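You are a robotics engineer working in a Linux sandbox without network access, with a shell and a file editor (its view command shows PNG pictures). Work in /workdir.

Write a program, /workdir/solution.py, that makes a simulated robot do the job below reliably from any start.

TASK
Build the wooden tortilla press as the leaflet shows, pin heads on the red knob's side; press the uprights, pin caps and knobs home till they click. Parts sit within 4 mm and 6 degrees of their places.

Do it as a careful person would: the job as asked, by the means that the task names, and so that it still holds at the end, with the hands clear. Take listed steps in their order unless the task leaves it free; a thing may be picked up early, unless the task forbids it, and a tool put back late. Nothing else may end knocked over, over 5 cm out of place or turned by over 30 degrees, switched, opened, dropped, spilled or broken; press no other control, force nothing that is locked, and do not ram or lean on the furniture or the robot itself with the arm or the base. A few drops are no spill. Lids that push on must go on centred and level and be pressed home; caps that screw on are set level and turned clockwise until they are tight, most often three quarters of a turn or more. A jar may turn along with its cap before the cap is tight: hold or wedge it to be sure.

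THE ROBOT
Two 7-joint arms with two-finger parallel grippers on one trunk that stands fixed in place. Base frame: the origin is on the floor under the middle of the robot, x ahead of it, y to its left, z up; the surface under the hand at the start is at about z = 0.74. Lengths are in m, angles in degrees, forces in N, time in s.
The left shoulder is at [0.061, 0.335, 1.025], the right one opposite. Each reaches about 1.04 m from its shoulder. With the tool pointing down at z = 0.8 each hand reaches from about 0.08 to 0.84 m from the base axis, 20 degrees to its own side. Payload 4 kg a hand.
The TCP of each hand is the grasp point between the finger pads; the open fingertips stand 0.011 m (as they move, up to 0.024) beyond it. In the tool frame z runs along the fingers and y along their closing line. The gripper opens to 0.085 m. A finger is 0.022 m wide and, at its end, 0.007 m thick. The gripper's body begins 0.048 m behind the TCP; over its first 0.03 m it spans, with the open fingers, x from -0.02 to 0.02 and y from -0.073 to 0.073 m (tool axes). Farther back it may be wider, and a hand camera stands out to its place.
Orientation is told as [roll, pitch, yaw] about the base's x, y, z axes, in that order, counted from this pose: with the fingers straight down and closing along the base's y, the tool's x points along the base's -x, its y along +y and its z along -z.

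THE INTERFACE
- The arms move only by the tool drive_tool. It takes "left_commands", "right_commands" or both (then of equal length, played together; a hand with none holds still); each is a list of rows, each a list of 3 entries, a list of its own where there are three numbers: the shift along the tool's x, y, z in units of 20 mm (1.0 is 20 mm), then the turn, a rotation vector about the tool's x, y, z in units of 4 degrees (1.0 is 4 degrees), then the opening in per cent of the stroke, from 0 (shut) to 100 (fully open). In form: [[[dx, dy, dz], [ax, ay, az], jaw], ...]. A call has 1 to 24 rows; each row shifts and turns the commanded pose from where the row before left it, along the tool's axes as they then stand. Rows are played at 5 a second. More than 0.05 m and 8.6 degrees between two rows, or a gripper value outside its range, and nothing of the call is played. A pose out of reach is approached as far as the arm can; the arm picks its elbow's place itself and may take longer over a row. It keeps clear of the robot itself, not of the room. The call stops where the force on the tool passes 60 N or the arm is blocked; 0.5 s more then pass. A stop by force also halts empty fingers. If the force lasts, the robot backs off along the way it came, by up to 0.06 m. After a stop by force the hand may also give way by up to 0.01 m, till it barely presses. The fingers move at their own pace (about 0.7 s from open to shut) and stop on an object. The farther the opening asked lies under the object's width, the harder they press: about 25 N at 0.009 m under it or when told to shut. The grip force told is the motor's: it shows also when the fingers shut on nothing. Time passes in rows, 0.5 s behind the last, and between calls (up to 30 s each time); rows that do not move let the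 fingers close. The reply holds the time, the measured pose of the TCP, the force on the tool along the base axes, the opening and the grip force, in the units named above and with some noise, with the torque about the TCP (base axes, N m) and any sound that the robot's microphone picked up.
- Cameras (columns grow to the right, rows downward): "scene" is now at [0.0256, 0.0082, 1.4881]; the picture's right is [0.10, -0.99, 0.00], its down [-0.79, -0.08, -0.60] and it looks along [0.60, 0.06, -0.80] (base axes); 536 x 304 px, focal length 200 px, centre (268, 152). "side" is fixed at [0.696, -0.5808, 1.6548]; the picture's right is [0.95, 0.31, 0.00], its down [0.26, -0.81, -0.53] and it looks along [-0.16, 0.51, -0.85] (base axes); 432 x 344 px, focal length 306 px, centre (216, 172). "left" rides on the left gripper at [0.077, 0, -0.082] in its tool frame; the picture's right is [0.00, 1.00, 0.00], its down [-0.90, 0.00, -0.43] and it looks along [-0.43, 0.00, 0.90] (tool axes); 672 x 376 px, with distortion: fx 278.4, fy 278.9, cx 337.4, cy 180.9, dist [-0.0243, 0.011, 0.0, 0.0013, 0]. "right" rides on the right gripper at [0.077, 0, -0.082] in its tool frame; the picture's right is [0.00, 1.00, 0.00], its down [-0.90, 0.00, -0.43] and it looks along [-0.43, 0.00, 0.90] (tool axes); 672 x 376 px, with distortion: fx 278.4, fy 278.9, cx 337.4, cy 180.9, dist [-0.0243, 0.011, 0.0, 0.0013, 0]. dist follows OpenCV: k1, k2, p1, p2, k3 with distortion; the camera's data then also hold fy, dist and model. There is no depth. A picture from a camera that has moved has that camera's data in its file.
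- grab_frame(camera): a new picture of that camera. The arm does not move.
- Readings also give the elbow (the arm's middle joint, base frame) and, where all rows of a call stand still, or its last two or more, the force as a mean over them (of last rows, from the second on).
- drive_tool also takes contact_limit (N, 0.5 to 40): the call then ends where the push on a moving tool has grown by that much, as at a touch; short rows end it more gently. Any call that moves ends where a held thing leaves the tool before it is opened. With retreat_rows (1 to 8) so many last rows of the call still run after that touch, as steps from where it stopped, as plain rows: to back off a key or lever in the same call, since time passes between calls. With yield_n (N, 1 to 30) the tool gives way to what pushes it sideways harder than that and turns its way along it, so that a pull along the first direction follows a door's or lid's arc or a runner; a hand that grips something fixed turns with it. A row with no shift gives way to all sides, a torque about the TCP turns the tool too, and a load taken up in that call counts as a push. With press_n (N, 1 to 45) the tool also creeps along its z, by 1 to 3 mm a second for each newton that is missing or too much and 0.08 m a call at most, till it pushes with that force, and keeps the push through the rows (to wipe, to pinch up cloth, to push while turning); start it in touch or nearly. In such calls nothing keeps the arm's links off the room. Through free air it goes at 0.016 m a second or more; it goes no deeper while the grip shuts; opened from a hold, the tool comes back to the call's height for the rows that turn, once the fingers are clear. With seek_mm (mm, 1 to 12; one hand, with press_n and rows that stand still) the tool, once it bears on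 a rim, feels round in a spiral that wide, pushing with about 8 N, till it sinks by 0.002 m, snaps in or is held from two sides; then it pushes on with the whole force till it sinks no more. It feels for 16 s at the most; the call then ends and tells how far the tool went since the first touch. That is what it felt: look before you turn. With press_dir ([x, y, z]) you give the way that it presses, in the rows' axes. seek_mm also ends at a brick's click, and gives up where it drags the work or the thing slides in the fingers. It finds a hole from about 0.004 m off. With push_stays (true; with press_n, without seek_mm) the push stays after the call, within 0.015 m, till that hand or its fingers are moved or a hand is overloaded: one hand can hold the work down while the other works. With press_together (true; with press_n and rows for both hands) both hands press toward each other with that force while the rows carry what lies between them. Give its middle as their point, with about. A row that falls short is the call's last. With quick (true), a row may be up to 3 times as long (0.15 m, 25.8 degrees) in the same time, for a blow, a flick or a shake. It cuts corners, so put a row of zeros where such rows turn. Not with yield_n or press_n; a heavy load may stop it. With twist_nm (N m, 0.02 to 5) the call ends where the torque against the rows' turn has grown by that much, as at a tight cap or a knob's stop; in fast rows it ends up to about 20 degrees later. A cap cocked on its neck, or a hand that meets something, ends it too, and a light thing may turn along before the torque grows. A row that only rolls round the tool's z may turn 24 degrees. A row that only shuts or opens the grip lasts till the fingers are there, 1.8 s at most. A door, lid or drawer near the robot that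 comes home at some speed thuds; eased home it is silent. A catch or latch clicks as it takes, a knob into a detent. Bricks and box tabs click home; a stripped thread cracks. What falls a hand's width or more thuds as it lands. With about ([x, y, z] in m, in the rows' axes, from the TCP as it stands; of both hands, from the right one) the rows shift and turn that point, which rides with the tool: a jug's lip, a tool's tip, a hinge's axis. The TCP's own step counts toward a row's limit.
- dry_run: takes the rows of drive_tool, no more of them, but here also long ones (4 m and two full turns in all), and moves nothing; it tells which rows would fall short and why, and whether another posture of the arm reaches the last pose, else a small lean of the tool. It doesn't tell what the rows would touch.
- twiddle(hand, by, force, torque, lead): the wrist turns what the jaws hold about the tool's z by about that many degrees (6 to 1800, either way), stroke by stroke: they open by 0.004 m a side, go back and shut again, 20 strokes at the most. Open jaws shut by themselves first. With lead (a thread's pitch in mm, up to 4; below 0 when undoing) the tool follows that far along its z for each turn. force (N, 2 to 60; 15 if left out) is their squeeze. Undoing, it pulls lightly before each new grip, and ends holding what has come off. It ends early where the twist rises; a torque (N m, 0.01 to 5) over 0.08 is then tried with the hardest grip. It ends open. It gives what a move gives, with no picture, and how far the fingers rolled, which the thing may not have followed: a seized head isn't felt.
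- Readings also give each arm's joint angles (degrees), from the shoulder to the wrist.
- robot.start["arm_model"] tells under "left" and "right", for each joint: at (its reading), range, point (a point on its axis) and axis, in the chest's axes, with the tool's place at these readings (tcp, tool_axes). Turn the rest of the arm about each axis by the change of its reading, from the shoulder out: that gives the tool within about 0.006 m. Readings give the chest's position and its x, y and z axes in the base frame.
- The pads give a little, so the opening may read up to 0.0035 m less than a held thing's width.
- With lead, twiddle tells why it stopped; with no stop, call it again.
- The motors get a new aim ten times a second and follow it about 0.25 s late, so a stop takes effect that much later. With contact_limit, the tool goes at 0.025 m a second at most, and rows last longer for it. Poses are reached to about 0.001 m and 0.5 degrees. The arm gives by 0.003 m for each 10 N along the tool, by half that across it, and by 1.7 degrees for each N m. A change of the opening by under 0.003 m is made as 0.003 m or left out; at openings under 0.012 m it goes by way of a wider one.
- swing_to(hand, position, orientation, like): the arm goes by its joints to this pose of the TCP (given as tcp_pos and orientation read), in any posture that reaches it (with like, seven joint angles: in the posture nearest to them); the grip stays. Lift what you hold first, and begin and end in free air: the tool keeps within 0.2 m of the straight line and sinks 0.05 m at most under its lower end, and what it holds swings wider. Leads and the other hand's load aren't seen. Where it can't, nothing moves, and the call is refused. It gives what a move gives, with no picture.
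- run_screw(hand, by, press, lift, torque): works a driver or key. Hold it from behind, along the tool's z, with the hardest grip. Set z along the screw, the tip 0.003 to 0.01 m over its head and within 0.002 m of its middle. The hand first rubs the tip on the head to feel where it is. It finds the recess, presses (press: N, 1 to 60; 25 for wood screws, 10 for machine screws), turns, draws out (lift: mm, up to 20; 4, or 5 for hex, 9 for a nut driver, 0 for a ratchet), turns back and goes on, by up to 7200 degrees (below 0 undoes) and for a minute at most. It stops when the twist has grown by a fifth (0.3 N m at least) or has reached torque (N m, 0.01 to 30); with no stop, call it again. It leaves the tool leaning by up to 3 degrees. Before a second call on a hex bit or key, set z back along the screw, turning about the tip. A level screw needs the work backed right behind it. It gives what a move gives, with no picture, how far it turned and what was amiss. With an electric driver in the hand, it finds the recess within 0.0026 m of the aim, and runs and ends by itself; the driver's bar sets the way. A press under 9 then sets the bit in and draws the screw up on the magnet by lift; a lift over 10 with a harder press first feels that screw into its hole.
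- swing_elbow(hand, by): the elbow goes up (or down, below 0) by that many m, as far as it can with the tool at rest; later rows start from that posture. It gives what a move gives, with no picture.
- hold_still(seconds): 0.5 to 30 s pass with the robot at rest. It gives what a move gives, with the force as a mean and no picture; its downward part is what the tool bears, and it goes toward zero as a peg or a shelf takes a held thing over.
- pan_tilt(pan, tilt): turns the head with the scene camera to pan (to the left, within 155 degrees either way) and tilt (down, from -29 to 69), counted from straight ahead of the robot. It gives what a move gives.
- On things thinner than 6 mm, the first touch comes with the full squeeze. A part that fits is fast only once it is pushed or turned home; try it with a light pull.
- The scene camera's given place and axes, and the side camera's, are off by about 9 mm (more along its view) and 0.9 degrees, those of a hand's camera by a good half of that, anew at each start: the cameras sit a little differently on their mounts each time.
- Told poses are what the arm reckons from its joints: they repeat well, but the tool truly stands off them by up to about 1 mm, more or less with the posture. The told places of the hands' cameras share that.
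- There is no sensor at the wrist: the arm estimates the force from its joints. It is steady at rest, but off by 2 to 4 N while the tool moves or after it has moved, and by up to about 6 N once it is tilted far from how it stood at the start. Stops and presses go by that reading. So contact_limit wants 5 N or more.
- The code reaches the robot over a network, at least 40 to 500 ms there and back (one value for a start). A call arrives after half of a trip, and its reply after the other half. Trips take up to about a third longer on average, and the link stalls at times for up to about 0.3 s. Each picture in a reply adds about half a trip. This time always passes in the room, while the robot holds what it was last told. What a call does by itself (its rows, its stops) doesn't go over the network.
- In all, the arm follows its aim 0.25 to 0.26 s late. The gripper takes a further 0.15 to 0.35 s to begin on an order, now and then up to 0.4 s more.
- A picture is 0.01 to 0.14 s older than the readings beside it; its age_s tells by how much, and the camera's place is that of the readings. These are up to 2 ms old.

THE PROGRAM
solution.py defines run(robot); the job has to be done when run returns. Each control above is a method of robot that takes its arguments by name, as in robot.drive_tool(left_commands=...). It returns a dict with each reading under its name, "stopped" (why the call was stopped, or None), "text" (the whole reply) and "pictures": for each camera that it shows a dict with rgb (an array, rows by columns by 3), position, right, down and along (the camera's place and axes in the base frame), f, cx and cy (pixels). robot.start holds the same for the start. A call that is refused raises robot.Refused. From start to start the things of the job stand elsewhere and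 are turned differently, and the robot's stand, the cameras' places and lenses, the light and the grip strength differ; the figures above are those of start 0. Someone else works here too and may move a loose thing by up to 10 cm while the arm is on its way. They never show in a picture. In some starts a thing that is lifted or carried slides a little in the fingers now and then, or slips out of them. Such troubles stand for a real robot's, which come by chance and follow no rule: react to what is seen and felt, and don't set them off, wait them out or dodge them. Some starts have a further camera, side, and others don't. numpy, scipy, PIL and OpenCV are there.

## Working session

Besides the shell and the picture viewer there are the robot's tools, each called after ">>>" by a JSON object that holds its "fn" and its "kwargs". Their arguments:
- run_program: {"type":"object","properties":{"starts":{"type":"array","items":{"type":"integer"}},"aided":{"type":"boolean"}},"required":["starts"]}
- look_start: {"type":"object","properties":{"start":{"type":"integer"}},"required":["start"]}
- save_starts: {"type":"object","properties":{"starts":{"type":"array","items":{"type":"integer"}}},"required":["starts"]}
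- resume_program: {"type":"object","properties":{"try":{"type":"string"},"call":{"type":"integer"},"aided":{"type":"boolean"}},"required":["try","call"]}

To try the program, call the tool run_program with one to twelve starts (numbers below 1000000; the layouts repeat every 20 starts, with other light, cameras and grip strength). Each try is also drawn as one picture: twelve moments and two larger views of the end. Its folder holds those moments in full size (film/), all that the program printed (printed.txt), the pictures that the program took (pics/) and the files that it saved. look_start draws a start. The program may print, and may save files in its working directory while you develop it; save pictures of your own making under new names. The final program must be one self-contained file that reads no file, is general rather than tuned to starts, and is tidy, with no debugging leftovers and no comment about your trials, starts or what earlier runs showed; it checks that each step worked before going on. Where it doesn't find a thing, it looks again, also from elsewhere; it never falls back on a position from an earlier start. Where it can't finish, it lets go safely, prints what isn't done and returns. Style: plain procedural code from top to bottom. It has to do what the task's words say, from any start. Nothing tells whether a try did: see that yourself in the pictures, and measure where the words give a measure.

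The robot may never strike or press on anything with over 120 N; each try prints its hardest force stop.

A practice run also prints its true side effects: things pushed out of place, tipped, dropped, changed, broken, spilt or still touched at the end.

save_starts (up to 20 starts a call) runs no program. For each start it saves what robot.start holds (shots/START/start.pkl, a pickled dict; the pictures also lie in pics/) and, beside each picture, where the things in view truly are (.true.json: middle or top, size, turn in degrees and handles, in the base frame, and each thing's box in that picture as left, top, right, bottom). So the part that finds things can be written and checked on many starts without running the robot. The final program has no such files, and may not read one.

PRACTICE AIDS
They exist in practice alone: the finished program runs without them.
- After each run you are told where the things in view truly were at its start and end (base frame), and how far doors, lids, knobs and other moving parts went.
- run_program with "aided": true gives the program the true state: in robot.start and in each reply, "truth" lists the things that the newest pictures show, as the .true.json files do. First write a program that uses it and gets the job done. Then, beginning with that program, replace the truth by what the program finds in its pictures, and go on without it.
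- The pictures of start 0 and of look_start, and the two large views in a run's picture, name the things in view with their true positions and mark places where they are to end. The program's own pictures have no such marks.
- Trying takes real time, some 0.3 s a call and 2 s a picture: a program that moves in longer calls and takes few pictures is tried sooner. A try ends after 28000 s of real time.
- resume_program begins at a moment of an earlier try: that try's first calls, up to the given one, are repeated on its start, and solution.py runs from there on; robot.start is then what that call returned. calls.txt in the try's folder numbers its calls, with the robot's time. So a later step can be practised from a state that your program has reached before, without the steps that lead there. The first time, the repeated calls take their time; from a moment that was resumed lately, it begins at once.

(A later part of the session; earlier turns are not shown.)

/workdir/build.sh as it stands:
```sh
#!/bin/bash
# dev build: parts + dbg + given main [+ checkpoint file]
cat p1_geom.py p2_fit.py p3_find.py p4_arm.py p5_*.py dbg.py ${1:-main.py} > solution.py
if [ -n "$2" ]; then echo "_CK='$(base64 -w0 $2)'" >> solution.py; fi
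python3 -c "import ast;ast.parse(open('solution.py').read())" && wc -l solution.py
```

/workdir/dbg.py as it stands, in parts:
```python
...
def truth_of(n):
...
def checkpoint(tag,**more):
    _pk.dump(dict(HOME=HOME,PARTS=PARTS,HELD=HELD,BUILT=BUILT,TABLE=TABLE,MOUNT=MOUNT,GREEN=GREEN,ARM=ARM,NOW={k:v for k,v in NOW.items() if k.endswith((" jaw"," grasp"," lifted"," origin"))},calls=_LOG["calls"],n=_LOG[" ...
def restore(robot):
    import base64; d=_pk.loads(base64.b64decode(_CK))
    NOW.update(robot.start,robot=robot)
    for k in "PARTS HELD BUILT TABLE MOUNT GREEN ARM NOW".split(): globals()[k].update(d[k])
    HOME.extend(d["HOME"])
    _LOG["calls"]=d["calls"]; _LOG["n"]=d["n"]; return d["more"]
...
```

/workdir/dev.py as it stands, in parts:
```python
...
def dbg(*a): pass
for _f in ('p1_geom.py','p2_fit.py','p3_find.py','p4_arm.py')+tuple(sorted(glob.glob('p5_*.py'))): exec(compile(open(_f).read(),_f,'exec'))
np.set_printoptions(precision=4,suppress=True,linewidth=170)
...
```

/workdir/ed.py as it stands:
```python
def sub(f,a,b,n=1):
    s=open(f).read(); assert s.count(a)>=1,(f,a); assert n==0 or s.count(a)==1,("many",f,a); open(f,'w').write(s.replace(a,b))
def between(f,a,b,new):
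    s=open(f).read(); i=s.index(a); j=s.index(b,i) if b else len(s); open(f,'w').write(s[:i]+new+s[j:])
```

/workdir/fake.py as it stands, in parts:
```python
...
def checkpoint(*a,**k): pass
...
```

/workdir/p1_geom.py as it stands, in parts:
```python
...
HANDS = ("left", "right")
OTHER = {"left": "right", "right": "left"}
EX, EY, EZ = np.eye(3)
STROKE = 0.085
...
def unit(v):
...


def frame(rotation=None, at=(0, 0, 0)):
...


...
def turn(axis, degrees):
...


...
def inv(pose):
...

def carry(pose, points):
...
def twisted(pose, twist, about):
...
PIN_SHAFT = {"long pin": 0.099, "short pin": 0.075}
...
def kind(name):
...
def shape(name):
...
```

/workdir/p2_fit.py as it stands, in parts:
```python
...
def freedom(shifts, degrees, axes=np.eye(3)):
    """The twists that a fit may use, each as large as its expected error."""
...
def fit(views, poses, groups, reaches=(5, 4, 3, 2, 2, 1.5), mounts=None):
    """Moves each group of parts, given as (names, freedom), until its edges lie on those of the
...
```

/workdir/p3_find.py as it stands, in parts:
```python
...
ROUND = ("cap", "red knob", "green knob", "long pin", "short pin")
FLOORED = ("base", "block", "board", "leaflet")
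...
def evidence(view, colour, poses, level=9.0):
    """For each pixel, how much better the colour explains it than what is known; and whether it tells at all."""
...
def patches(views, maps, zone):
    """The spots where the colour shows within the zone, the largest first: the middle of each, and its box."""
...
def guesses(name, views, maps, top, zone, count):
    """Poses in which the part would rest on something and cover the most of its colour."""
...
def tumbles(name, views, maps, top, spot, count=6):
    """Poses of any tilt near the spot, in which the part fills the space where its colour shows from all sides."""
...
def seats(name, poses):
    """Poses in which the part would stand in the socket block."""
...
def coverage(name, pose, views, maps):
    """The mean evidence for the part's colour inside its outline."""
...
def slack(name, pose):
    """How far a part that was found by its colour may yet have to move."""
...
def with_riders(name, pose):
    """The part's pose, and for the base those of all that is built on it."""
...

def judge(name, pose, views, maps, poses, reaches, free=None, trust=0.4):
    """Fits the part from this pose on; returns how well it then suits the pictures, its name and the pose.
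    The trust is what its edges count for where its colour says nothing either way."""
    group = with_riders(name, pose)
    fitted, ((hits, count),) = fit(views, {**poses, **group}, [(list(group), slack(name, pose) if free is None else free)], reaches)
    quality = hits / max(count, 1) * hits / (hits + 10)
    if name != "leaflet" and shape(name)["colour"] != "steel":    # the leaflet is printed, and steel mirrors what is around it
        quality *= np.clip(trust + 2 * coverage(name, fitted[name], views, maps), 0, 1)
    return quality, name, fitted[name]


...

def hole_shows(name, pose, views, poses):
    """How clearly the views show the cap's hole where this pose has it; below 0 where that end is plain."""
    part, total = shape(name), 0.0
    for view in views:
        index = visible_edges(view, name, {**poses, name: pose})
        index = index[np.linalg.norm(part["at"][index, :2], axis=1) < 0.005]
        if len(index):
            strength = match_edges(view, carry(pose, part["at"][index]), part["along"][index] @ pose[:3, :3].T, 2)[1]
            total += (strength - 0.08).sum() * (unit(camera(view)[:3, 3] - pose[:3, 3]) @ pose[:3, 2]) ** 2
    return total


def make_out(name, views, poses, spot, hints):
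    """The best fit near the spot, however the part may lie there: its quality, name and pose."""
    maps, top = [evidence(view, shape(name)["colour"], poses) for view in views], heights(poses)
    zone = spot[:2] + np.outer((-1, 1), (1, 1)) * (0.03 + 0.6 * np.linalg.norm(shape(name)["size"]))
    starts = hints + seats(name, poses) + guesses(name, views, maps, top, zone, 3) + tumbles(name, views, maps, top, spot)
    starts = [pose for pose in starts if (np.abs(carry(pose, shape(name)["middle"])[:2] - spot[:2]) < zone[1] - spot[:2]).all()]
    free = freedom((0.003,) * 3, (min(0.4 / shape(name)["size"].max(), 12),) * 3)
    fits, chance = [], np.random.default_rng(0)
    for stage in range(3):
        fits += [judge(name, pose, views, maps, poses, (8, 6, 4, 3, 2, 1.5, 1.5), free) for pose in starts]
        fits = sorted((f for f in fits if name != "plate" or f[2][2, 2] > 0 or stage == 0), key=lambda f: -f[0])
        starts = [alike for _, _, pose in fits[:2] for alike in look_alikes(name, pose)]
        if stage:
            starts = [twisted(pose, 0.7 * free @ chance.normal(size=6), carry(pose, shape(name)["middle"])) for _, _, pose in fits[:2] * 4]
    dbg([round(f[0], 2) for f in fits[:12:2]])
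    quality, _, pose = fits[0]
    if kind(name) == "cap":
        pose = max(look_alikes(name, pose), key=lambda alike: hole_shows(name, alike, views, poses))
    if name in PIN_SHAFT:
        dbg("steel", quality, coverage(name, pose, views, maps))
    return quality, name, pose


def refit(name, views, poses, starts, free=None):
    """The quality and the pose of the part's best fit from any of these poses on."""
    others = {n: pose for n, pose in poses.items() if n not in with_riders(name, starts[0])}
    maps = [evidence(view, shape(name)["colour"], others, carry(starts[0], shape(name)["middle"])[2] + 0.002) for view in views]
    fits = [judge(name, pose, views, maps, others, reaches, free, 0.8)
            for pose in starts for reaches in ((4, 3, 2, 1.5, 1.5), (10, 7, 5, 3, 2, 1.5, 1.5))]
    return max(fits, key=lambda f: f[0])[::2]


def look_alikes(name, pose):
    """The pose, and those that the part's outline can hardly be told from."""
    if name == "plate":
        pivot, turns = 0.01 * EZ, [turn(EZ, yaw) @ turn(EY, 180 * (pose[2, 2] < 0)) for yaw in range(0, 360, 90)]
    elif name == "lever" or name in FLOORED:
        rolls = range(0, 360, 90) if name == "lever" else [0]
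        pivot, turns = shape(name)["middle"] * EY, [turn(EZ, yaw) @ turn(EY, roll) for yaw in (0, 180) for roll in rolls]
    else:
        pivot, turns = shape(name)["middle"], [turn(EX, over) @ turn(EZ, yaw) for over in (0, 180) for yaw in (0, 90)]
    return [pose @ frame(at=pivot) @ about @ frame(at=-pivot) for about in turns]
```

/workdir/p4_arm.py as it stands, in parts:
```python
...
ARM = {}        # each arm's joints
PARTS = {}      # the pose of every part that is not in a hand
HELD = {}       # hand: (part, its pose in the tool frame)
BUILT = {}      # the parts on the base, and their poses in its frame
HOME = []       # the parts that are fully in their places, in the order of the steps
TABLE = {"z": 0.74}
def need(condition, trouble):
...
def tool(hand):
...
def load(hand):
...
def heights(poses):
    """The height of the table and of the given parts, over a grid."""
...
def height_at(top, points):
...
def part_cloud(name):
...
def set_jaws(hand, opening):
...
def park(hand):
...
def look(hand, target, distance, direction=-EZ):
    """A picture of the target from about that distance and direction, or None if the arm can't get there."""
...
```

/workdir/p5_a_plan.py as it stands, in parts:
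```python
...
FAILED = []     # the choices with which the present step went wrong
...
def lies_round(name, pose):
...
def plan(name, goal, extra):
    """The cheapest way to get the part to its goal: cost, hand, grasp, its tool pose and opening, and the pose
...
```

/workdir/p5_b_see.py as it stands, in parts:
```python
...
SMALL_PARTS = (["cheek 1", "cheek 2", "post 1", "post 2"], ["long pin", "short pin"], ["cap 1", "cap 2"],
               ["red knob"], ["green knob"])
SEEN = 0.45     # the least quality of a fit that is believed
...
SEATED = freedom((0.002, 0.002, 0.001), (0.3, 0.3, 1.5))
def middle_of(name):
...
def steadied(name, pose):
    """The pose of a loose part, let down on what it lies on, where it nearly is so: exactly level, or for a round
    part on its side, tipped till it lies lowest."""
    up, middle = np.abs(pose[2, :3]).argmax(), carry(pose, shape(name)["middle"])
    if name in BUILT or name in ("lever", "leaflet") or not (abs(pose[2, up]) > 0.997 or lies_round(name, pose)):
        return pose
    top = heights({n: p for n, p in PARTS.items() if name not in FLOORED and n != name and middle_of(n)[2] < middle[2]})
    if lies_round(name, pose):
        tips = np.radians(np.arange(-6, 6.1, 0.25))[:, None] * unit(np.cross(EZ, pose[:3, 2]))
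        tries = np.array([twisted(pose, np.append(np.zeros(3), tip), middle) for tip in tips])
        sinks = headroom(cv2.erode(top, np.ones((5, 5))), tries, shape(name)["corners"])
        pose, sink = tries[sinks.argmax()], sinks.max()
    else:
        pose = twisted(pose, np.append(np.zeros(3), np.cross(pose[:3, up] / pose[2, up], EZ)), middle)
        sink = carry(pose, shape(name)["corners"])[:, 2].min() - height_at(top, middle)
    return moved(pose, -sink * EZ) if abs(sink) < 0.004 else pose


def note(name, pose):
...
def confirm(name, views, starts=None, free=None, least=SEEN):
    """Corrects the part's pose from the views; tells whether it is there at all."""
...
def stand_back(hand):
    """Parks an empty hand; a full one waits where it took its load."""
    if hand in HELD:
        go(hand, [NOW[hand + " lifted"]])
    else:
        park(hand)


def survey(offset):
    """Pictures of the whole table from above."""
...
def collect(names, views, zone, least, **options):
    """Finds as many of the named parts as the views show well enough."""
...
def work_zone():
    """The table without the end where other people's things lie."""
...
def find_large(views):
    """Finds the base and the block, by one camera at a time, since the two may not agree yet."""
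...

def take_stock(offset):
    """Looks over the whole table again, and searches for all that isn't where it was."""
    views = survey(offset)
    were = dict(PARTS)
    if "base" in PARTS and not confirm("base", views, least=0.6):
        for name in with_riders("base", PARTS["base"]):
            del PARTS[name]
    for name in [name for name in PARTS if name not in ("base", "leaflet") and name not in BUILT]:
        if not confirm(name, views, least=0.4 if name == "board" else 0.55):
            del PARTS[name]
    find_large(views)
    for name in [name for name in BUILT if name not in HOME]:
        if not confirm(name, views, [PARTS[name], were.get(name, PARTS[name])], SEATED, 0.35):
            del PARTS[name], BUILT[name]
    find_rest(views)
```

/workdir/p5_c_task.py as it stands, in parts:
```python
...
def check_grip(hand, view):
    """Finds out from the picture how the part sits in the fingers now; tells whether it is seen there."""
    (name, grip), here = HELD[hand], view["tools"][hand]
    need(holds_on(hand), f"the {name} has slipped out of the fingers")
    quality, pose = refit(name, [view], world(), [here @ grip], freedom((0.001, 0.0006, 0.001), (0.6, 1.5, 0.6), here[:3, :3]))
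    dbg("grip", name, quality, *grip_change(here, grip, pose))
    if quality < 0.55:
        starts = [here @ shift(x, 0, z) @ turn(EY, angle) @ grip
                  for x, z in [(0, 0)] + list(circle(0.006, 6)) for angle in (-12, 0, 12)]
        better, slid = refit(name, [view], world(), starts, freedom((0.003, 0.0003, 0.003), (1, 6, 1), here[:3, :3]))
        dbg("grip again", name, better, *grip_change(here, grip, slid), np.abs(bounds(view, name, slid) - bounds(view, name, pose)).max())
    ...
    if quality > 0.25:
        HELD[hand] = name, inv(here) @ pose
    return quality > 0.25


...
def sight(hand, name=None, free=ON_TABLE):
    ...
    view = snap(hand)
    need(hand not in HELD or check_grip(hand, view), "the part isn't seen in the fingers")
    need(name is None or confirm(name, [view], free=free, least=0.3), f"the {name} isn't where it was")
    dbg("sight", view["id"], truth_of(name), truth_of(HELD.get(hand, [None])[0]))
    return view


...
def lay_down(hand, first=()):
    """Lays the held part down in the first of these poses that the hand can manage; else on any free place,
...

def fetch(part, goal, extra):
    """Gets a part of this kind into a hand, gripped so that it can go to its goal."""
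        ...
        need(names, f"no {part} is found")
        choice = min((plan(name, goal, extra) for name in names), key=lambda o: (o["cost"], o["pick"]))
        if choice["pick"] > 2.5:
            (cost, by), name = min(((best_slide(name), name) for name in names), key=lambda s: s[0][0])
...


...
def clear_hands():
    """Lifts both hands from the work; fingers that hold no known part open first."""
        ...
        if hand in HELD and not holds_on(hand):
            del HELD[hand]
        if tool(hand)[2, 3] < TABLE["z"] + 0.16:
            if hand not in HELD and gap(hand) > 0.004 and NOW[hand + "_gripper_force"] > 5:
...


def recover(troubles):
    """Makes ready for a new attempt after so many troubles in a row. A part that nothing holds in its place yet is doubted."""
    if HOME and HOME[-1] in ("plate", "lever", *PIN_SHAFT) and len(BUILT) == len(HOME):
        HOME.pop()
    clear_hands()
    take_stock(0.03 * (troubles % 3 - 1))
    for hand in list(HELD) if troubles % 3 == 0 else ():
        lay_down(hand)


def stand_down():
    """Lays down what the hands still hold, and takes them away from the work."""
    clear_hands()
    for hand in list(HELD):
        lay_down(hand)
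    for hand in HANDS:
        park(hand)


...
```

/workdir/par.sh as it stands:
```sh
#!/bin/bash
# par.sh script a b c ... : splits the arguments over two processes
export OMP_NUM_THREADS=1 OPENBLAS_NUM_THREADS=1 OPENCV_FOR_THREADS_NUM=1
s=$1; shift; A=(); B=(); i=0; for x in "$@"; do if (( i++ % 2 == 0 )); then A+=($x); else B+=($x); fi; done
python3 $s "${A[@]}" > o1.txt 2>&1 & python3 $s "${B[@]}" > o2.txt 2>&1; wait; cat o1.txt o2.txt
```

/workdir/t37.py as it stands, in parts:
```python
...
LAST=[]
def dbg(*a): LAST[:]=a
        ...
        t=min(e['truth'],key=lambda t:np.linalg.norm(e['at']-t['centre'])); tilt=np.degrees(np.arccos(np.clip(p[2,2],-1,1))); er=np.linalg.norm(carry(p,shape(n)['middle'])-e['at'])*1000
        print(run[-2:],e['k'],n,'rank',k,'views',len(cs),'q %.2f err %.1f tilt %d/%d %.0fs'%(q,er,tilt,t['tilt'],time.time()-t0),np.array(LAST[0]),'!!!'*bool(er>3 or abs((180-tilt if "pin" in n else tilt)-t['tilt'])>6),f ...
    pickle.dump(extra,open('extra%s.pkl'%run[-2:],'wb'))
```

```bash
cd /workdir && cat > e.py <<'EOF'
from ed import *
sub('p3_find.py','''    starts = hints + seats(name, poses) + guesses(name, views, maps, top, zone, 3) + tumbles(name, views, maps, top, spot)
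    starts = [pose for pose in starts if (np.abs(carry(pose, shape(name)["middle"])[:2] - spot[:2]) < zone[1] - spot[:2]).all()]
''','''    starts = [pose for pose in hints if np.linalg.norm(carry(pose, shape(name)["middle"]) - spot) < 0.08]
    starts += guesses(name, views, maps, top, zone, 3) + tumbles(name, views, maps, top, spot)
''')
EOF
python3 e.py; timeout 570 ./par.sh t40.py 11 12 13 14 
```

```text
11 0 short pin | TRUE 0.85/0.34, twin 0.77/0.18, long  0.24/-0.43, cap 2 0.05, lever 0.03, green 0.00
11 1 red knob | long  0.59/-0.91, cheek 0.00, lever 0.02, green 0.00
11 3 long pin | TRUE 0.90/0.24, twin 0.91/0.29, cap 2 0.00, lever 0.10, green 0.00
11 4 post 2 | cap 2 0.00, lever 0.07, green 0.00
11 5 post 1 | short 0.27/-0.51, long  0.37/-0.54, cap 2 0.00, cheek 0.00, lever 0.30, green 0.00
11 7 plate | short 0.31/0.07, long  0.42/-0.04, cap 2 0.00, cheek 0.12, green 0.01
13 0 post 2 | short 0.28/-0.72, long  0.34/0.00, cap 2 0.00, lever 0.40, green 0.00
13 1 cap 2 | short 0.30/-0.43, long  0.58/0.00, cheek 0.00, green 0.00
13 2 post 1 | short 0.47/-0.62, long  0.32/0.14, cap 2 0.00, lever 0.29, green 0.00
13 3 green knob | cap 2 0.00, cheek 0.13, lever 0.11
13 4 cap 1 | short 0.46/0.07, long  0.21/-0.76, cheek 0.00, green 0.00
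13 5 long pin | TRUE 0.78/0.39, twin 0.74/0.44, short 0.64/0.08, cap 2 0.11, lever 0.17, green 0.00
13 6 red knob | short 0.25/-0.14, long  0.20/0.17, cheek 0.00, lever 0.36, green 0.08
13 7 plate | short 0.33/-0.40, long  0.32/0.24, cap 2 0.00, cheek 0.00, green 0.00
12 0 red knob | short 0.23/-0.51, long  0.44/0.17, lever 0.25, green 0.00
12 1 post 1 | short 0.33/-0.69, long  0.24/-0.25, cap 2 0.00, cheek 0.17, lever 0.21, green 0.00
12 3 long pin | TRUE 0.78/0.40, twin 0.71/0.39, short 0.37/-0.01, cap 2 0.00, lever 0.21, green 0.13
12 4 cap 2 | short 0.29/-0.54, long  0.36/-0.34, cheek 0.58, green 0.14
12 5 cap 1 | short 0.33/-0.20, long  0.60/0.30, cheek 0.29, green 0.11
12 6 short pin | TRUE 0.73/0.65, twin 0.70/0.40, lever 0.16, green 0.20
12 7 plate | short 0.41/-0.06, long  0.46/0.01, cap 2 0.00, cheek 0.13, green 0.00
14 0 long pin | TRUE 0.65/0.34, twin 0.59/0.36, cheek 0.00, lever 0.37
14 1 red knob | short 0.26/-0.52, long  0.47/-0.59, cap 2 0.00, cheek 0.05, green 0.00
14 2 cap 1 | short 0.23/-0.56, cheek 0.00, lever 0.00, green 0.00
14 3 post 2 | short 0.20/-0.28, long  0.18/-0.23, cap 2 0.02, cheek 0.00, lever 0.14, green 0.00
14 4 green knob | cheek 0.00, lever 0.09
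14 5 post 1 | short 0.16/-0.65, long  0.32/-0.38, cheek 0.08, lever 0.14, green 0.00
14 6 short pin | TRUE 0.70/0.39, twin 0.77/0.32, cheek 0.05, lever 0.23
14 7 lever | short 0.30/0.26, long  0.36/-0.29, cap 2 0.03, cheek 0.03, green 0.00
```

```bash
cd /workdir && cat > e.py <<'EOF'
from ed import *
between('p3_find.py','def judge(','def hole_shows(','''def judge(name, pose, views, maps, poses, reaches, free=None, likely=False):
    """Fits the part from this pose on; returns how well it then suits the pictures, its name and the pose.
    In a likely pose its colour counts for less, and that of steel, which mirrors what is around it, not at all."""
    group = with_riders(name, pose)
    fitted, ((hits, count),) = fit(views, {**poses, **group}, [(list(group), slack(name, pose) if free is None else free)], reaches)
    quality = hits / max(count, 1) * hits / (hits + 10)
    if name != "leaflet" and not (likely and name in PIN_SHAFT):
        quality *= np.clip(0.4 + 0.4 * likely + 2 * coverage(name, fitted[name], views, maps), 0, 1)
    return quality, name, fitted[name]


def search(names, views, poses, zone, reaches=(5, 4, 3, 2, 1.5, 1.5), count=8):
    """The best find of any one of the named parts within the zone: its quality, name and pose."""
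    finds, top = [(0, None, None)], heights({} if names[0] in FLOORED else poses)
    for name in {kind(n): n for n in names[::-1]}.values():
        maps = [evidence(view, shape(name)["colour"], poses) for view in views]
        finds += [judge(name, pose, views, maps, poses, reaches, likely=name in PIN_SHAFT) for pose in seats(name, poses)]
        for pose in guesses(name, views, maps, top, zone, count):
            quality, _, pose = judge(name, pose, views, maps, poses, reaches)
            finds.append((quality * (0.75 if shape(name)["colour"] != "dark" and pose[2, 2] < 0.9 else 1), name, pose))
    return max(finds, key=lambda find: find[0])


''')
between('p3_find.py','def make_out(','def refit(','''def make_out(name, views, poses, spot, hints):
    """The best fit near the spot, however the part may lie there: its quality, name and pose."""
    maps, top = [evidence(view, shape(name)["colour"], poses) for view in views], heights(poses)
    zone = spot[:2] + np.outer((-1, 1), (1, 1)) * (0.03 + 0.6 * np.linalg.norm(shape(name)["size"]))
    free, reaches = freedom((0.003,) * 3, (min(0.4 / shape(name)["size"].max(), 12),) * 3), (8, 6, 4, 3, 2, 1.5, 1.5)
    fits = [judge(name, pose, views, maps, poses, reaches, likely=True) for pose in hints
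            if np.linalg.norm(carry(pose, shape(name)["middle"]) - spot) < 0.08]
    starts, chance = guesses(name, views, maps, top, zone, 3) + tumbles(name, views, maps, top, spot), np.random.default_rng(0)
    for stage in range(3):
        fits += [judge(name, pose, views, maps, poses, reaches, free) for pose in starts]
        fits = sorted((f for f in fits if name != "plate" or f[2][2, 2] > 0 or stage == 0), key=lambda f: -f[0])
        if stage == 0:
            starts = [alike for _, _, pose in fits[:2] for alike in look_alikes(name, pose)]
        else:
            starts = [twisted(pose, 0.7 * free @ chance.normal(size=6), carry(pose, shape(name)["middle"])) for _, _, pose in fits[:2] * 4]
    dbg("make out", name, spot, [round(f[0], 2) for f in fits[:12:2]])
    quality, _, pose = fits[0]
    if kind(name) == "cap":
        pose = max(look_alikes(name, pose), key=lambda alike: hole_shows(name, alike, views, poses))
    return quality, name, pose


''')
sub('p3_find.py','reaches, free, 0.8)','reaches, free, True)')
sub('p4_arm.py','''HOME = []       #''','''LOST = {}       # the last known poses of the parts that are missing
HOME = []       #''')
sub('p5_b_see.py','''not (abs(pose[2, up]) > 0.997 or lies_round(name, pose)):''','''not (abs(pose[2, up]) > (0.99 if kind(name) in ROUND else 0.999) or lies_round(name, pose)):''')
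sub('p5_b_see.py','''tries, shape(name)["corners"])''','''tries, part_cloud(name))''')
between('p5_b_see.py','def take_stock(',None,'''def forget(name):
    if name in PARTS:
        LOST[name] = PARTS.pop(name)
    BUILT.pop(name, None)


def close_ups(spot, distance):
    """Pictures of the spot from all round."""
    hand = min(HANDS, key=lambda h: np.linalg.norm(spot - ARM[h]["shoulder"]))
    park(OTHER[hand])
    set_jaws(hand, STROKE)
    return list(filter(None, (look(hand, spot, distance, unit(np.array([x, y, -1.0])))
                              for x, y in ((0.9, 0), (0, 0.9), (-0.7, 0), (0, -0.9)))))


def suspects(name, views, hints):
    """Places where the part may be: hints that suit the views, spots of its colour, and where it last was."""
    maps, top = [evidence(view, shape(name)["colour"], PARTS) for view in views], heights(PARTS)
    fits = sorted((judge(name, pose, views, maps, PARTS, (5, 4, 3, 2, 1.5), likely=True) for pose in hints), key=lambda f: -f[0])
    spots = [carry(pose, shape(name)["middle"]) for quality, _, pose in fits if quality > SEEN]
    spots += [np.append(middle, height_at(top, middle) + 0.012) for middle, _ in patches(views, maps, work_zone())[:4]]
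    return spots + [carry(pose, shape(name)["middle"]) for pose in hints[:1]]


def hunt(names, views):
    """Looks closely at each place where a missing one of these parts may be, till none is missing."""
    missing, visited = [name for name in names if name not in PARTS], []
    hints = {name: [LOST[name]] * (name in LOST) + seats(name, PARTS) if name in LOST else seats(name, PARTS) for name in missing}
    for spot in [spot for name in missing for spot in suspects(name, views, hints[name])]:
        if missing and all(np.linalg.norm(spot - other) > 0.035 for other in visited):
            visited.append(spot)
            near = close_ups(spot, 0.16 + 0.6 * shape(missing[0])["size"].max())
            while missing and len(near) > 1:
                quality, name, pose = max((make_out(name, near, PARTS, spot, hints[name]) for name in missing), key=lambda f: f[0])
                if quality < 0.5:
                    break
                note(name, steadied(name, pose))
                missing.remove(name)
                dbg("hunted", name, quality, truth_of(name))


def take_stock(offset):
    """Looks over the whole table again and searches for all that isn't where it was; with a full hand, only for the base."""
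    views = survey(offset)
    were = dict(PARTS)
    if "base" in PARTS and not confirm("base", views, least=0.6):
        for name in with_riders("base", PARTS["base"]):
            del PARTS[name]
    for name in [name for name in PARTS if name not in ("base", "leaflet") and name not in BUILT and not HELD]:
        if not confirm(name, views, least=0.4 if name == "board" else 0.55):
            forget(name)
    find_large(views)
    if not HELD:
        for name in [name for name in BUILT if name not in HOME]:
            if not confirm(name, views, [PARTS[name], were.get(name, PARTS[name])], SEATED, 0.35):
                forget(name)
        collect(["board"], views, work_zone(), 0.25, count=3)
        for names in (["plate"], ["lever"], *SMALL_PARTS):
            hunt(names, views)
''')
sub('p5_b_see.py','''[LOST[name]] * (name in LOST) + seats(name, PARTS) if name in LOST else seats(name, PARTS)''','''([LOST[name]] if name in LOST else []) + seats(name, PARTS)''')
sub('p5_c_task.py','''    """Finds out from the picture how the part sits in the fingers now; tells whether it is seen there."""''','''    """Finds out from the picture how the part sits in the fingers now, where enough of it shows."""''')
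sub('p5_c_task.py','''        HELD[hand] = name, inv(here) @ pose
    return quality > 0.25
''','''        HELD[hand] = name, inv(here) @ pose
''')
sub('p5_c_task.py','''    need(hand not in HELD or check_grip(hand, view), "the part isn't seen in the fingers")
''','''    if hand in HELD:
        check_grip(hand, view)
''')
sub('p5_c_task.py','''            del HELD[hand]
''','''            LOST[load(hand)] = tool(hand) @ HELD[hand][1]
            del HELD[hand]
''')
between('p5_c_task.py','def recover(','def stand_down(','''def recover(troubles):
    """Makes ready for a new attempt after so many troubles in a row. A part that nothing holds in its place yet is
    doubted, and the one that gave trouble is looked at anew."""
    if HOME and HOME[-1] in ("plate", "lever", *PIN_SHAFT) and len(BUILT) == len(HOME):
        HOME.pop()
    clear_hands()
    for hand in list(HELD):
        take_stock(0.03 * (troubles % 3 - 1))
        if troubles % 3:
            return
        lay_down(hand)
    if FAILED and FAILED[-1]["name"] not in BUILT:
        forget(FAILED[-1]["name"])
    take_stock(0.03 * (troubles % 3 - 1))


''')
sub('p5_c_task.py','''        choice = min((plan(name, goal, extra) for name in names), key=lambda o: (o["cost"], o["pick"]))
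''','''        choice = min((plan(name, goal, extra) for name in names), key=lambda o: (o["cost"] - 5 * in_the_way(o["name"]), o["pick"]))
''')
sub('p5_c_task.py','''def fetch(''','''def in_the_way(name):
    """Whether the loose part lies on the base or right beside it."""
    return (np.abs(carry(inv(PARTS["base"]), middle_of(name))) < shape("base")["size"] / 2 + 0.02)[:2].all()


def fetch(''')
sub('t37.py','np.array(LAST[0])','np.array(LAST[3])')
sub('dbg.py','dict(HOME=HOME,','dict(LOST=LOST,HOME=HOME,')
sub('dbg.py','''    HOME.extend(d["HOME"])''','''    HOME.extend(d["HOME"]); LOST.update(d.get("LOST",{}))''')
EOF
python3 e.py; timeout 570 ./par.sh t5.py $(seq 0 19) | cut -c1-220
```

```text
0 16 29s ba 98, bl 83, le 81 !!12/0, bo 54, pl 79, le 96 !!12/0, po1 91, ch1 90, po2 90, ch2 85, lo 83, sh 86, ca1 81, ca2 74, re 86, gr 85
2 16 31s ba 95, bl 95, le 78, bo 63, pl 83, le 90, po1 90, po2 84, ch1 82, ch2 80, lo 80, sh 76, ca1 84, ca2 82, re 90, gr 88
4 16 27s ba 98, bl 85, le 73, bo 78, pl 79, le 95 !!12/0, ch1 82, ch2 78, po1 72, po2 79, sh 75, lo 66, ca1 83, ca2 75, re 88, gr 64
6 16 27s ba 97, bl 82, le 78, bo 56, pl 82, le 93, po1 93, ch1 92, ch2 91, po2 82, lo 85, sh 74, ca1 89, ca2 88, re 93, gr 91
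8 16 31s ba 95, bl 89, le 76, bo 69, pl 84, le 92, ch1 84, po1 82, po2 79, ch2 77, lo 82, sh 70, ca1 85, ca2 83, re 80, gr 58
10 16 38s ba 98, bl 87, le 71, bo 74, pl 77, le 91, ch1 89, po1 87, ch2 84, po2 76 !!3/27, sh 74, lo 71, ca1 73, ca2 73, re 76, gr 58
12 16 35s ba 95, bl 76, le 85, bo 80, pl 66, le 86, ch1 85, po1 83, po2 80, ch2 78, lo 80, sh 74, ca1 82, ca2 79, re 83, gr 58
14 16 34s ba 90, bl 79, le 62, bo 72, pl 76, le 83 !!13/0, po1 91, ch1 83, po2 81, ch2 79, lo 70, sh 70, ca1 84, ca2 84, re 86, gr 71
16 16 25s ba 97, bl 88, le 78, bo 77, pl 76, le 92, po1 87, po2 86, ch1 85, ch2 84, lo 82, sh 77, ca1 80, ca2 80, re 87, gr 72
18 16 31s ba 99, bl 88, le 62, bo 77, pl 70, le 95 !!12/0, po1 93, ch1 88, po2 85 !!2/165, ch2 75, lo 86, sh 76, ca1 79, ca2 78, re 86, gr 71
1 16 30s ba 92, bl 87, le 85 !!36/5, bo 70, pl 67, le 90 !!12/0, ch1 81, po1 80, po2 76, ch2 74, lo 80, sh 70, ca1 80, ca2 77, re 90, gr 77
3 16 26s ba 99, bl 85, le 82, bo 84, pl 83, le 98 !!13/0, po1 92, ch1 76, po2 65, ch2 50, lo 77, sh 72, ca1 85, ca2 83, re 83, gr 64
5 16 29s ba 96, bl 85, le 71, bo 75, pl 76, le 90, po1 92, po2 86, ch1 85, ch2 80, lo 83, sh 72, ca1 79, ca2 75, re 74, gr 65
7 16 27s ba 92, bl 81, le 86, bo 72, pl 78, le 92 !!12/0, po1 88, ch1 86, ch2 83, po2 80, lo 78, sh 74, ca1 81, ca2 81, re 79, gr 60
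9 16 34s ba 93, bl 81, le 52, bo 76, pl 77, le 96 !!12/0, po1 88, po2 86, ch1 83, ch2 77, sh 76, lo 61, ca1 82, ca2 79, re 83, gr 60
11 16 34s ba 95, bl 81, le 54, bo 80, pl 73, le 90 !!12/0, ch1 87, po1 86, po2 85, ch2 89, sh 81, lo 81, ca1 73, ca2 70, re 80, gr 69
13 16 31s ba 95, bl 91, le 72, bo 72, pl 73, le 92 !!12/0, po1 88, po2 86, ch1 81, ch2 80, lo 80, sh 74, ca1 83, ca2 77, re 87, gr 76
15 16 35s ba 98, bl 85, le 81, bo 59, pl 82, le 93 !!12/0, po1 89, ch1 88, po2 88, ch2 83, lo 83, sh 80, ca1 79, ca2 70, re 87, gr 78
17 16 32s ba 96, bl 87, le 83, bo 51, pl 78, le 87 !!13/0, po1 90, ch1 86, ch2 86, po2 75, lo 78, sh 69, ca1 86, ca2 84, re 90, gr 77
19 16 29s bl 93, ba 91, le 82, bo 67, pl 73, le 89, po1 80, po2 76, ch1 81, ch2 68, sh 81, lo 75, ca1 72, ca2 71, re 82, gr 58
```

```bash
cd /workdir && cat > e.py <<'EOF'
from ed import *
between('p3_find.py','def look_alikes',None,'''def possible(name, pose):
    """The plate and the lever don't come to lie upside down."""
    return name not in ("plate", "lever") or pose[2, 2] > -0.6


def look_alikes(name, pose):
    """The pose, and those that the part's outline can hardly be told from."""
    pivot, yaws, rolls = shape(name)["middle"], (0, 180), (0,)
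    if name == "plate":
        pivot, yaws, rolls = 0.01 * EZ, (0, 90, 180, 270), (0, 180)
    elif name == "lever":
        pivot, rolls = pivot * EY, (0, 90, 180, 270)
    elif name not in FLOORED:
        yaws, rolls = (0, 90), (0, 180)
    alikes = [pose @ frame(at=pivot) @ turn(EZ, yaw) @ turn(EY, roll) @ frame(at=-pivot) for yaw in yaws for roll in rolls]
    return [alike for alike in alikes if possible(name, alike)]
''')
sub('p3_find.py','''if name != "plate" or f[2][2, 2] > 0 or stage == 0)''','''if stage == 0 or possible(name, f[2]))''')
EOF
python3 e.py; ./par.sh t5.py 0 4 10 18 | cut -c1-220; mkdir -p old && cp bak/* dev.py t5.py old/ && cd old && ln -sf ../labels.pkl ../runs . && python3 t5.py 10 18 | cut -c1-220
```

```text
0 16 33s ba 98, bl 83, le 81 !!12/0, bo 54, pl 79, le 95, po1 91, ch1 90, po2 90, ch2 85, lo 83, sh 86, ca1 81, ca2 74, re 86, gr 85
10 16 36s ba 98, bl 87, le 71, bo 74, pl 77, le 91, ch1 89, po1 87, ch2 84, po2 76 !!3/27, sh 74, lo 71, ca1 73, ca2 73, re 76, gr 58
4 16 31s ba 98, bl 85, le 73, bo 78, pl 79, le 95, ch1 82, ch2 78, po1 72, po2 79, sh 75, lo 66, ca1 83, ca2 75, re 88, gr 64
18 16 35s ba 99, bl 88, le 62, bo 77, pl 70, le 94, po1 93, ch1 88, po2 85 !!2/165, ch2 75, lo 86, sh 76, ca1 79, ca2 78, re 86, gr 71
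10 16 33s ba 98, bl 87, le 71, bo 74, pl 77, le 91, ch1 89, po1 87, ch2 84, po2 76 !!3/27, sh 75, lo 71, ca1 73, ca2 73, re 76, gr 58
18 16 29s ba 99, bl 88, le 62, bo 77, pl 70, le 94, po1 93, ch1 88, po2 85 !!2/165, ch2 75, lo 86, sh 76, ca1 79, ca2 78, re 86, gr 71
```

```bash
cd /workdir && cat > final.py <<'EOF'
import re,ast,glob
src=''.join(open(f).read() for f in ['p1_geom.py','p2_fit.py','p3_find.py','p4_arm.py']+sorted(glob.glob('p5_*.py')))
out=[l for l in src.split('\n') if not l.strip().startswith(('dbg(','checkpoint('))]
src='\n'.join(out); ast.parse(src); assert 'dbg' not in src and 'truth' not in src
open('final_solution.py','w').write(src); print(len(out),'lines; longest',max(map(len,out)))
EOF
python3 final.py; cat main.py; ./build.sh main.py
```

```text
2213 lines; longest 158
MOST_TROUBLES = 4
2316 solution.py
```

>>> {"fn": "run_program", "kwargs": {"starts": [7,8,9,10,11,12], "aided": true}}

```text
start 7: the program ran to its end; ended at 592 s after 326 calls; force stops 0; side effects: none; picture: runs/023_start7/film.png
truly, at the start (base frame, m): tortilla press base middle [0.482, 0.013, 0.756], turned -94.0 degrees; long pin middle [0.47, -0.288, 0.802], turned -90.0 degrees; short pin middle [0.47, -0.345, 0.79], turned -90.0 degrees; press plate middle [0.45, 0.342, 0.769], turned -90.0 degrees; press lever middle [0.449, 0.202, 0.765], turned -90.0 degrees; hinge cheek middle [0.613, -0.133, 0.749], turned -172.0 degrees; hinge cheek middle [0.629, -0.207, 0.749], turned -154.0 degrees; lever post middle [0.545, -0.288, 0.798], turned -90.0 degrees; lever post middle [0.6, -0.347, 0.749], turned -83.0 degrees; pin cap middle [0.47, -0.232, 0.776], turned -90.0 degrees; pin cap middle [0.47, -0.175, 0.776], turned -90.0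 degrees; small red knob middle [0.405, -0.205, 0.782], turned -90.0 degrees; large green knob middle [0.405, -0.31, 0.786], turned -90.0 degrees; socket block middle [0.475, -0.26, 0.754], turned -90.0 degrees; parts board middle [0.45, 0.307, 0.743], turned -90.0 degrees; leaflet middle [0.823, 0.014, 0.873], turned -89.0 degrees
truly, at the end (base frame, m): tortilla press base middle [0.482, 0.013, 0.756], turned -94.0 degrees; long pin middle [0.47, -0.288, 0.802], turned -90.0 degrees; short pin middle [0.47, -0.345, 0.79], turned -90.0 degrees; press plate middle [0.45, 0.342, 0.769], turned -90.0 degrees; press lever middle [0.449, 0.202, 0.765], turned -90.0 degrees; hinge cheek middle [0.655, -0.207, 0.758], turned -165.0 degrees; hinge cheek middle [0.595, 0.038, 0.782], turned -94.0 degrees; lever post middle [0.545, -0.288, 0.798], turned -90.0 degrees; lever post middle [0.6, -0.347, 0.749], turned -83.0 degrees; pin cap middle [0.47, -0.232, 0.776], turned -90.0 degrees; pin cap middle [0.47, -0.175, 0.776], turned -90.0 degrees; small red knob middle [0.405, -0.205, 0.782], turned -90.0 degrees; large green knob middle [0.405, -0.31, 0.786], turned -90.0 degrees; mill spindle middle [0.595, 0.598, 0.838], turned -90.0 degrees; crank washer middle [0.595, 0.648, 0.778], turned -90.0 degrees; parts board middle [0.45, 0.307, 0.743], turned -90.0 degrees
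Trouble: the right arm can't get to the place of the cheek 1
Trouble: no cheek can be grasped
Trouble: no cheek can be grasped
Trouble: no cheek can be grasped
Not done: cheek, plate, long pin, cap, red knob, post, post, lever, short pin, cap, green knob

start 8: the program ran to its end; ended at 1053 s after 719 calls; force stops 0; side effects: none; picture: runs/023_start8/film.png
truly, at the start (base frame, m): tortilla press base middle [0.504, 0.044, 0.756], turned 98.0 degrees; long pin middle [0.516, -0.245, 0.802], turned -94.0 degrees; short pin middle [0.512, -0.302, 0.79], turned -94.0 degrees; press plate middle [0.54, 0.414, 0.769], turned -99.0 degrees; press lever middle [0.491, 0.272, 0.765], turned -88.0 degrees; hinge cheek middle [0.649, -0.208, 0.749], turned -94.0 degrees; hinge cheek middle [0.691, -0.161, 0.749], turned 161.0 degrees; lever post middle [0.69, -0.266, 0.749], turned -171.0 degrees; lever post middle [0.587, -0.307, 0.798], turned -94.0 degrees; pin cap middle [0.52, -0.189, 0.776], turned -94.0 degrees; pin cap middle [0.524, -0.133, 0.776], turned -94.0 degrees; small red knob middle [0.457, -0.158, 0.782], turned -94.0 degrees; large green knob middle [0.45, -0.263, 0.786], turned -94.0 degrees; socket block middle [0.523, -0.218, 0.754], turned -94.0 degrees; parts board middle [0.535, 0.379, 0.743], turned -99.0 degrees
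truly, at the end (base frame, m): tortilla press base middle [0.504, 0.043, 0.756], turned 98.0 degrees; long pin middle [0.396, 0.029, 0.791], turned -172.0 degrees; short pin middle [0.613, 0.06, 0.831], turned 8.0 degrees; press plate middle [0.484, 0.04, 0.795], turned 98.0 degrees; press lever middle [0.496, 0.043, 0.838], turned 98.0 degrees; hinge cheek middle [0.391, 0.062, 0.782], turned -82.0 degrees; hinge cheek middle [0.4, -0.006, 0.782], turned -82.0 degrees; lever post middle [0.61, 0.08, 0.802], turned 98.0 degrees; lever post middle [0.616, 0.036, 0.802], turned -82.0 degrees; pin cap middle [0.403, -0.024, 0.791], turned 8.0 degrees; pin cap middle [0.619, 0.019, 0.831], turned -172.0 degrees; small red knob middle [0.554, 0.109, 0.807], turned -85.0 degrees; large green knob middle [0.388, 0.028, 0.863], turned -117.0 degrees
The press is built.

start 9: the program ran to its end; ended at 1638 s after 1010 calls; force stops 0; side effects: none; picture: runs/023_start9/film.png
truly, at the start (base frame, m): tortilla press base middle [0.441, 0.138, 0.756], turned -78.0 degrees; long pin middle [0.422, -0.202, 0.802], turned -93.0 degrees; short pin middle [0.419, -0.259, 0.79], turned -93.0 degrees; press plate middle [0.385, 0.443, 0.769], turned -89.0 degrees; press lever middle [0.419, 0.334, 0.765], turned -89.0 degrees; hinge cheek middle [0.561, -0.152, 0.749], turned -97.0 degrees; hinge cheek middle [0.554, -0.214, 0.749], turned 71.0 degrees; lever post middle [0.509, -0.021, 0.749], turned -4.0 degrees; lever post middle [0.494, -0.263, 0.798], turned -93.0 degrees; pin cap middle [0.425, -0.146, 0.776], turned -93.0 degrees; pin cap middle [0.428, -0.089, 0.776], turned -93.0 degrees; small red knob middle [0.362, -0.116, 0.782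], turned -93.0 degrees; large green knob middle [0.356, -0.221, 0.786], turned -93.0 degrees; socket block middle [0.429, -0.175, 0.754], turned -93.0 degrees; leaflet middle [0.741, 0.211, 0.873], turned -88.0 degrees; parts board middle [0.418, 0.439, 0.743], turned -89.0 degrees
truly, at the end (base frame, m): tortilla press base middle [0.441, 0.138, 0.756], turned -78.0 degrees; long pin middle [0.55, 0.159, 0.792], turned 12.0 degrees; short pin middle [0.334, 0.114, 0.831], turned -168.0 degrees; press plate middle [0.462, 0.144, 0.795], turned -78.0 degrees; press lever middle [0.451, 0.142, 0.838], turned -77.0 degrees; hinge cheek middle [0.556, 0.128, 0.782], turned -78.0 degrees; hinge cheek middle [0.542, 0.195, 0.782], turned 102.0 degrees; lever post middle [0.329, 0.137, 0.802], turned 102.0 degrees; lever post middle [0.339, 0.094, 0.802], turned 102.0 degrees; pin cap middle [0.326, 0.155, 0.831], turned -168.0 degrees; pin cap middle [0.539, 0.211, 0.792], turned -168.0 degrees; small red knob middle [0.398, 0.071, 0.807], turned -160.0 degrees; large green knob middle [0.557, 0.165, 0.863], turned -127.0 degrees; parts board middle [0.418, 0.439, 0.743], turned -89.0 degrees; mill spindle middle [0.545, 0.698, 0.838], turned -90.0 degrees; spindle block middle [0.545, 0.72, 0.758], turned -90.0 degrees
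Trouble: the red knob isn't where it was
Trouble: the post 2 has slipped out of the fingers
Trouble: the right arm can't get to the place of the post 2
Trouble: the short pin has slipped out of the fingers
The press is built.

start 10: the program ran to its end; ended at 602 s after 328 calls; force stops 0; side effects: none; picture: runs/023_start10/film.png
truly, at the start (base frame, m): tortilla press base middle [0.535, 0.02, 0.756], turned -90.0 degrees; long pin middle [0.52, -0.288, 0.802], turned -90.0 degrees; short pin middle [0.52, -0.345, 0.79], turned -90.0 degrees; press plate middle [0.442, 0.362, 0.769], turned 55.0 degrees; press lever middle [0.496, 0.164, 0.762], turned -80.0 degrees; hinge cheek middle [0.646, -0.104, 0.749], turned 160.0 degrees; hinge cheek middle [0.694, -0.232, 0.749], turned -128.0 degrees; lever post middle [0.661, -0.317, 0.749], turned 93.0 degrees; lever post middle [0.595, -0.345, 0.798], turned -90.0 degrees; pin cap middle [0.52, -0.232, 0.776], turned -90.0 degrees; pin cap middle [0.52, -0.175, 0.776], turned -90.0 degrees; small red knob middle [0.455, -0.205, 0.782], turned -90.0 degrees; large green knob middle [0.455, -0.31, 0.786], turned -90.0 degrees; socket block middle [0.525, -0.26, 0.754], turned -90.0 degrees; parts board middle [0.523, 0.334, 0.743], turned -91.0 degrees; leaflet middle [0.854, 0.113, 0.873], turned -78.0 degrees
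truly, at the end (base frame, m): tortilla press base middle [0.537, 0.021, 0.756], turned -90.0 degrees; long pin middle [0.52, -0.288, 0.802], turned -90.0 degrees; short pin middle [0.52, -0.345, 0.79], turned -90.0 degrees; press plate middle [0.442, 0.362, 0.769], turned 55.0 degrees; press lever middle [0.496, 0.164, 0.762], turned -80.0 degrees; hinge cheek middle [0.68, -0.09, 0.749], turned 151.0 degrees; hinge cheek middle [0.647, -0.013, 0.782], turned -90.0 degrees; lever post middle [0.661, -0.317, 0.749], turned 93.0 degrees; lever post middle [0.595, -0.345, 0.798], turned -90.0 degrees; pin cap middle [0.52, -0.232, 0.776], turned -90.0 degrees; pin cap middle [0.52, -0.175, 0.776], turned -90.0 degrees; small red knob middle [0.455, -0.205, 0.782], turned -90.0 degrees; large green knob middle [0.455, -0.31, 0.786], turned -90.0 degrees; mill spindle middle [0.645, 0.598, 0.838], turned -90.0 degrees
Trouble: the cheek 2 has slipped out of the fingers
Trouble: no cheek can be grasped
Trouble: no cheek can be grasped
Trouble: no cheek can be grasped
Not done: cheek, plate, long pin, cap, red knob, post, post, lever, short pin, cap, green knob

start 11: the program ran to its end; ended at 1116 s after 760 calls; force stops 0; side effects: none; picture: runs/023_start11/film.png
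truly, at the start (base frame, m): tortilla press base middle [0.427, 0.109, 0.756], turned -91.0 degrees; long pin middle [0.42, -0.238, 0.802], turned -90.0 degrees; short pin middle [0.42, -0.295, 0.79], turned -90.0 degrees; press plate middle [0.43, 0.402, 0.769], turned -95.0 degrees; press lever middle [0.375, 0.296, 0.765], turned -90.0 degrees; hinge cheek middle [0.495, -0.125, 0.778], turned -90.0 degrees; hinge cheek middle [0.52, -0.06, 0.749], turned -163.0 degrees; lever post middle [0.565, -0.112, 0.749], turned -71.0 degrees; lever post middle [0.575, -0.299, 0.749], turned 33.0 degrees; pin cap middle [0.42, -0.182, 0.776], turned -90.0 degrees; pin cap middle [0.42, -0.125, 0.776], turned -90.0 degrees; small red knob middle [0.355, -0.155, 0.782], turned -90.0 degrees; large green knob middle [0.355, -0.26, 0.786], turned -90.0 degrees; socket block middle [0.425, -0.21, 0.754], turned -90.0 degrees; parts board middle [0.427, 0.367, 0.743], turned -95.0 degrees; leaflet middle [0.784, 0.09, 0.873], turned -98.0 degrees
truly, at the end (base frame, m): tortilla press base middle [0.429, 0.109, 0.756], turned -91.0 degrees; long pin middle [0.54, 0.106, 0.791], turned -1.0 degrees; short pin middle [0.32, 0.109, 0.832], turned -1.0 degrees; press plate middle [0.45, 0.11, 0.795], turned -92.0 degrees; press lever middle [0.439, 0.109, 0.838], turned -91.0 degrees; hinge cheek middle [0.54, 0.141, 0.782], turned -91.0 degrees; hinge cheek middle [0.539, 0.073, 0.782], turned -91.0 degrees; lever post middle [0.319, 0.089, 0.802], turned -91.0 degrees; lever post middle [0.32, 0.133, 0.802], turned -91.0 degrees; pin cap middle [0.321, 0.15, 0.832], turned 179.0 degrees; pin cap middle [0.541, 0.159, 0.791], turned 179.0 degrees; small red knob middle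 [0.37, 0.054, 0.807], turned -91.0 degrees; large green knob middle [0.548, 0.107, 0.863], turned -76.0 degrees; mill spindle middle [0.545, 0.648, 0.838], turned -90.0 degrees; parts board middle [0.427, 0.367, 0.743], turned -95.0 degrees; spindle block middle [0.545, 0.67, 0.758], turned -90.0 degrees
Trouble: the cap 1 isn't where it was
The press is built.

start 12: the program ran to its end; ended at 669 s after 347 calls; force stops 0; side effects: none; picture: runs/023_start12/film.png
truly, at the start (base frame, m): tortilla press base middle [0.579, 0.099, 0.756], turned -92.0 degrees; long pin middle [0.52, -0.238, 0.802], turned -90.0 degrees; short pin middle [0.52, -0.295, 0.79], turned -90.0 degrees; press plate middle [0.523, 0.414, 0.769], turned -84.0 degrees; press lever middle [0.535, 0.274, 0.765], turned -84.0 degrees; hinge cheek middle [0.595, -0.125, 0.778], turned -90.0 degrees; hinge cheek middle [0.67, -0.257, 0.749], turned -43.0 degrees; lever post middle [0.588, -0.055, 0.749], turned -19.0 degrees; lever post middle [0.595, -0.295, 0.798], turned -90.0 degrees; pin cap middle [0.52, -0.182, 0.776], turned -90.0 degrees; pin cap middle [0.52, -0.125, 0.776], turned -90.0 degrees; small red knob middle [0.455, -0.155, 0.782], turned -90.0 degrees; large green knob middle [0.455, -0.26, 0.786], turned -90.0 degrees; socket block middle [0.525, -0.21, 0.754], turned -90.0 degrees; parts board middle [0.526, 0.379, 0.743], turned -84.0 degrees
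truly, at the end (base frame, m): tortilla press base middle [0.529, 0.097, 0.756], turned -92.0 degrees; long pin middle [0.52, -0.238, 0.802], turned -90.0 degrees; short pin middle [0.52, -0.295, 0.79], turned -90.0 degrees; press plate middle [0.523, 0.414, 0.769], turned -84.0 degrees; press lever middle [0.535, 0.274, 0.765], turned -84.0 degrees; hinge cheek middle [0.64, 0.128, 0.782], turned -92.0 degrees; hinge cheek middle [0.561, -0.209, 0.777], turned -66.0 degrees; lever post middle [0.588, -0.055, 0.749], turned -19.0 degrees; lever post middle [0.595, -0.295, 0.798], turned -90.0 degrees; pin cap middle [0.52, -0.182, 0.776], turned -90.0 degrees; pin cap middle [0.52, -0.125, 0.776], turned -90.0 degrees; small red knob middle [0.455, -0.155, 0.782], turned -90.0 degrees; large green knob middle [0.455, -0.26, 0.786], turned -90.0 degrees; parts board middle [0.526, 0.379, 0.743], turned -84.0 degrees
Trouble: the cheek 2 isn't where it was
Trouble: no cheek can be grasped
Trouble: no cheek can be grasped
Trouble: no cheek can be grasped
Not done: cheek, plate, long pin, cap, red knob, post, post, lever, short pin, cap, green knob
```

```bash
cd /workdir; cat tr.sh lg.sh
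```

```text
#!/bin/bash
# tr.sh pattern [before] : troubles with context
for d in runs/$1; do r=$(basename $d); echo "== $r"; ./lg.sh $r 0 ${3:-190} | grep -B${2:-5} TROUBLE; done
#!/bin/bash
# lg.sh run [from-call] [width] [all] : condensed log
awk -v f=${2:-0} '{c=substr($1,2)+0; if (c>=f) print}' runs/$1/log.txt | grep -v -E "^\S+ \S+ found|CHECKPOINT" | sed -E 's/\["stopped in row ([0-9]+) \((\w+) hand\): the force on the tool changed by as much as was asked[^"]*"/[touch \1/; s/drive_tool //; s/array//g; s/  +/ /g; s/\[ /[/g' | awk -v all=${4:-0} 'all==1 || !(($3=="confirm" || $3=="grip") && match($0,/ 0\.[6-9][0-9]* \[/)) && $3!="sight" && $3!="shut" && $3!="swing_to" && $3!="eased"' | cut -c1-${3:-220}
```

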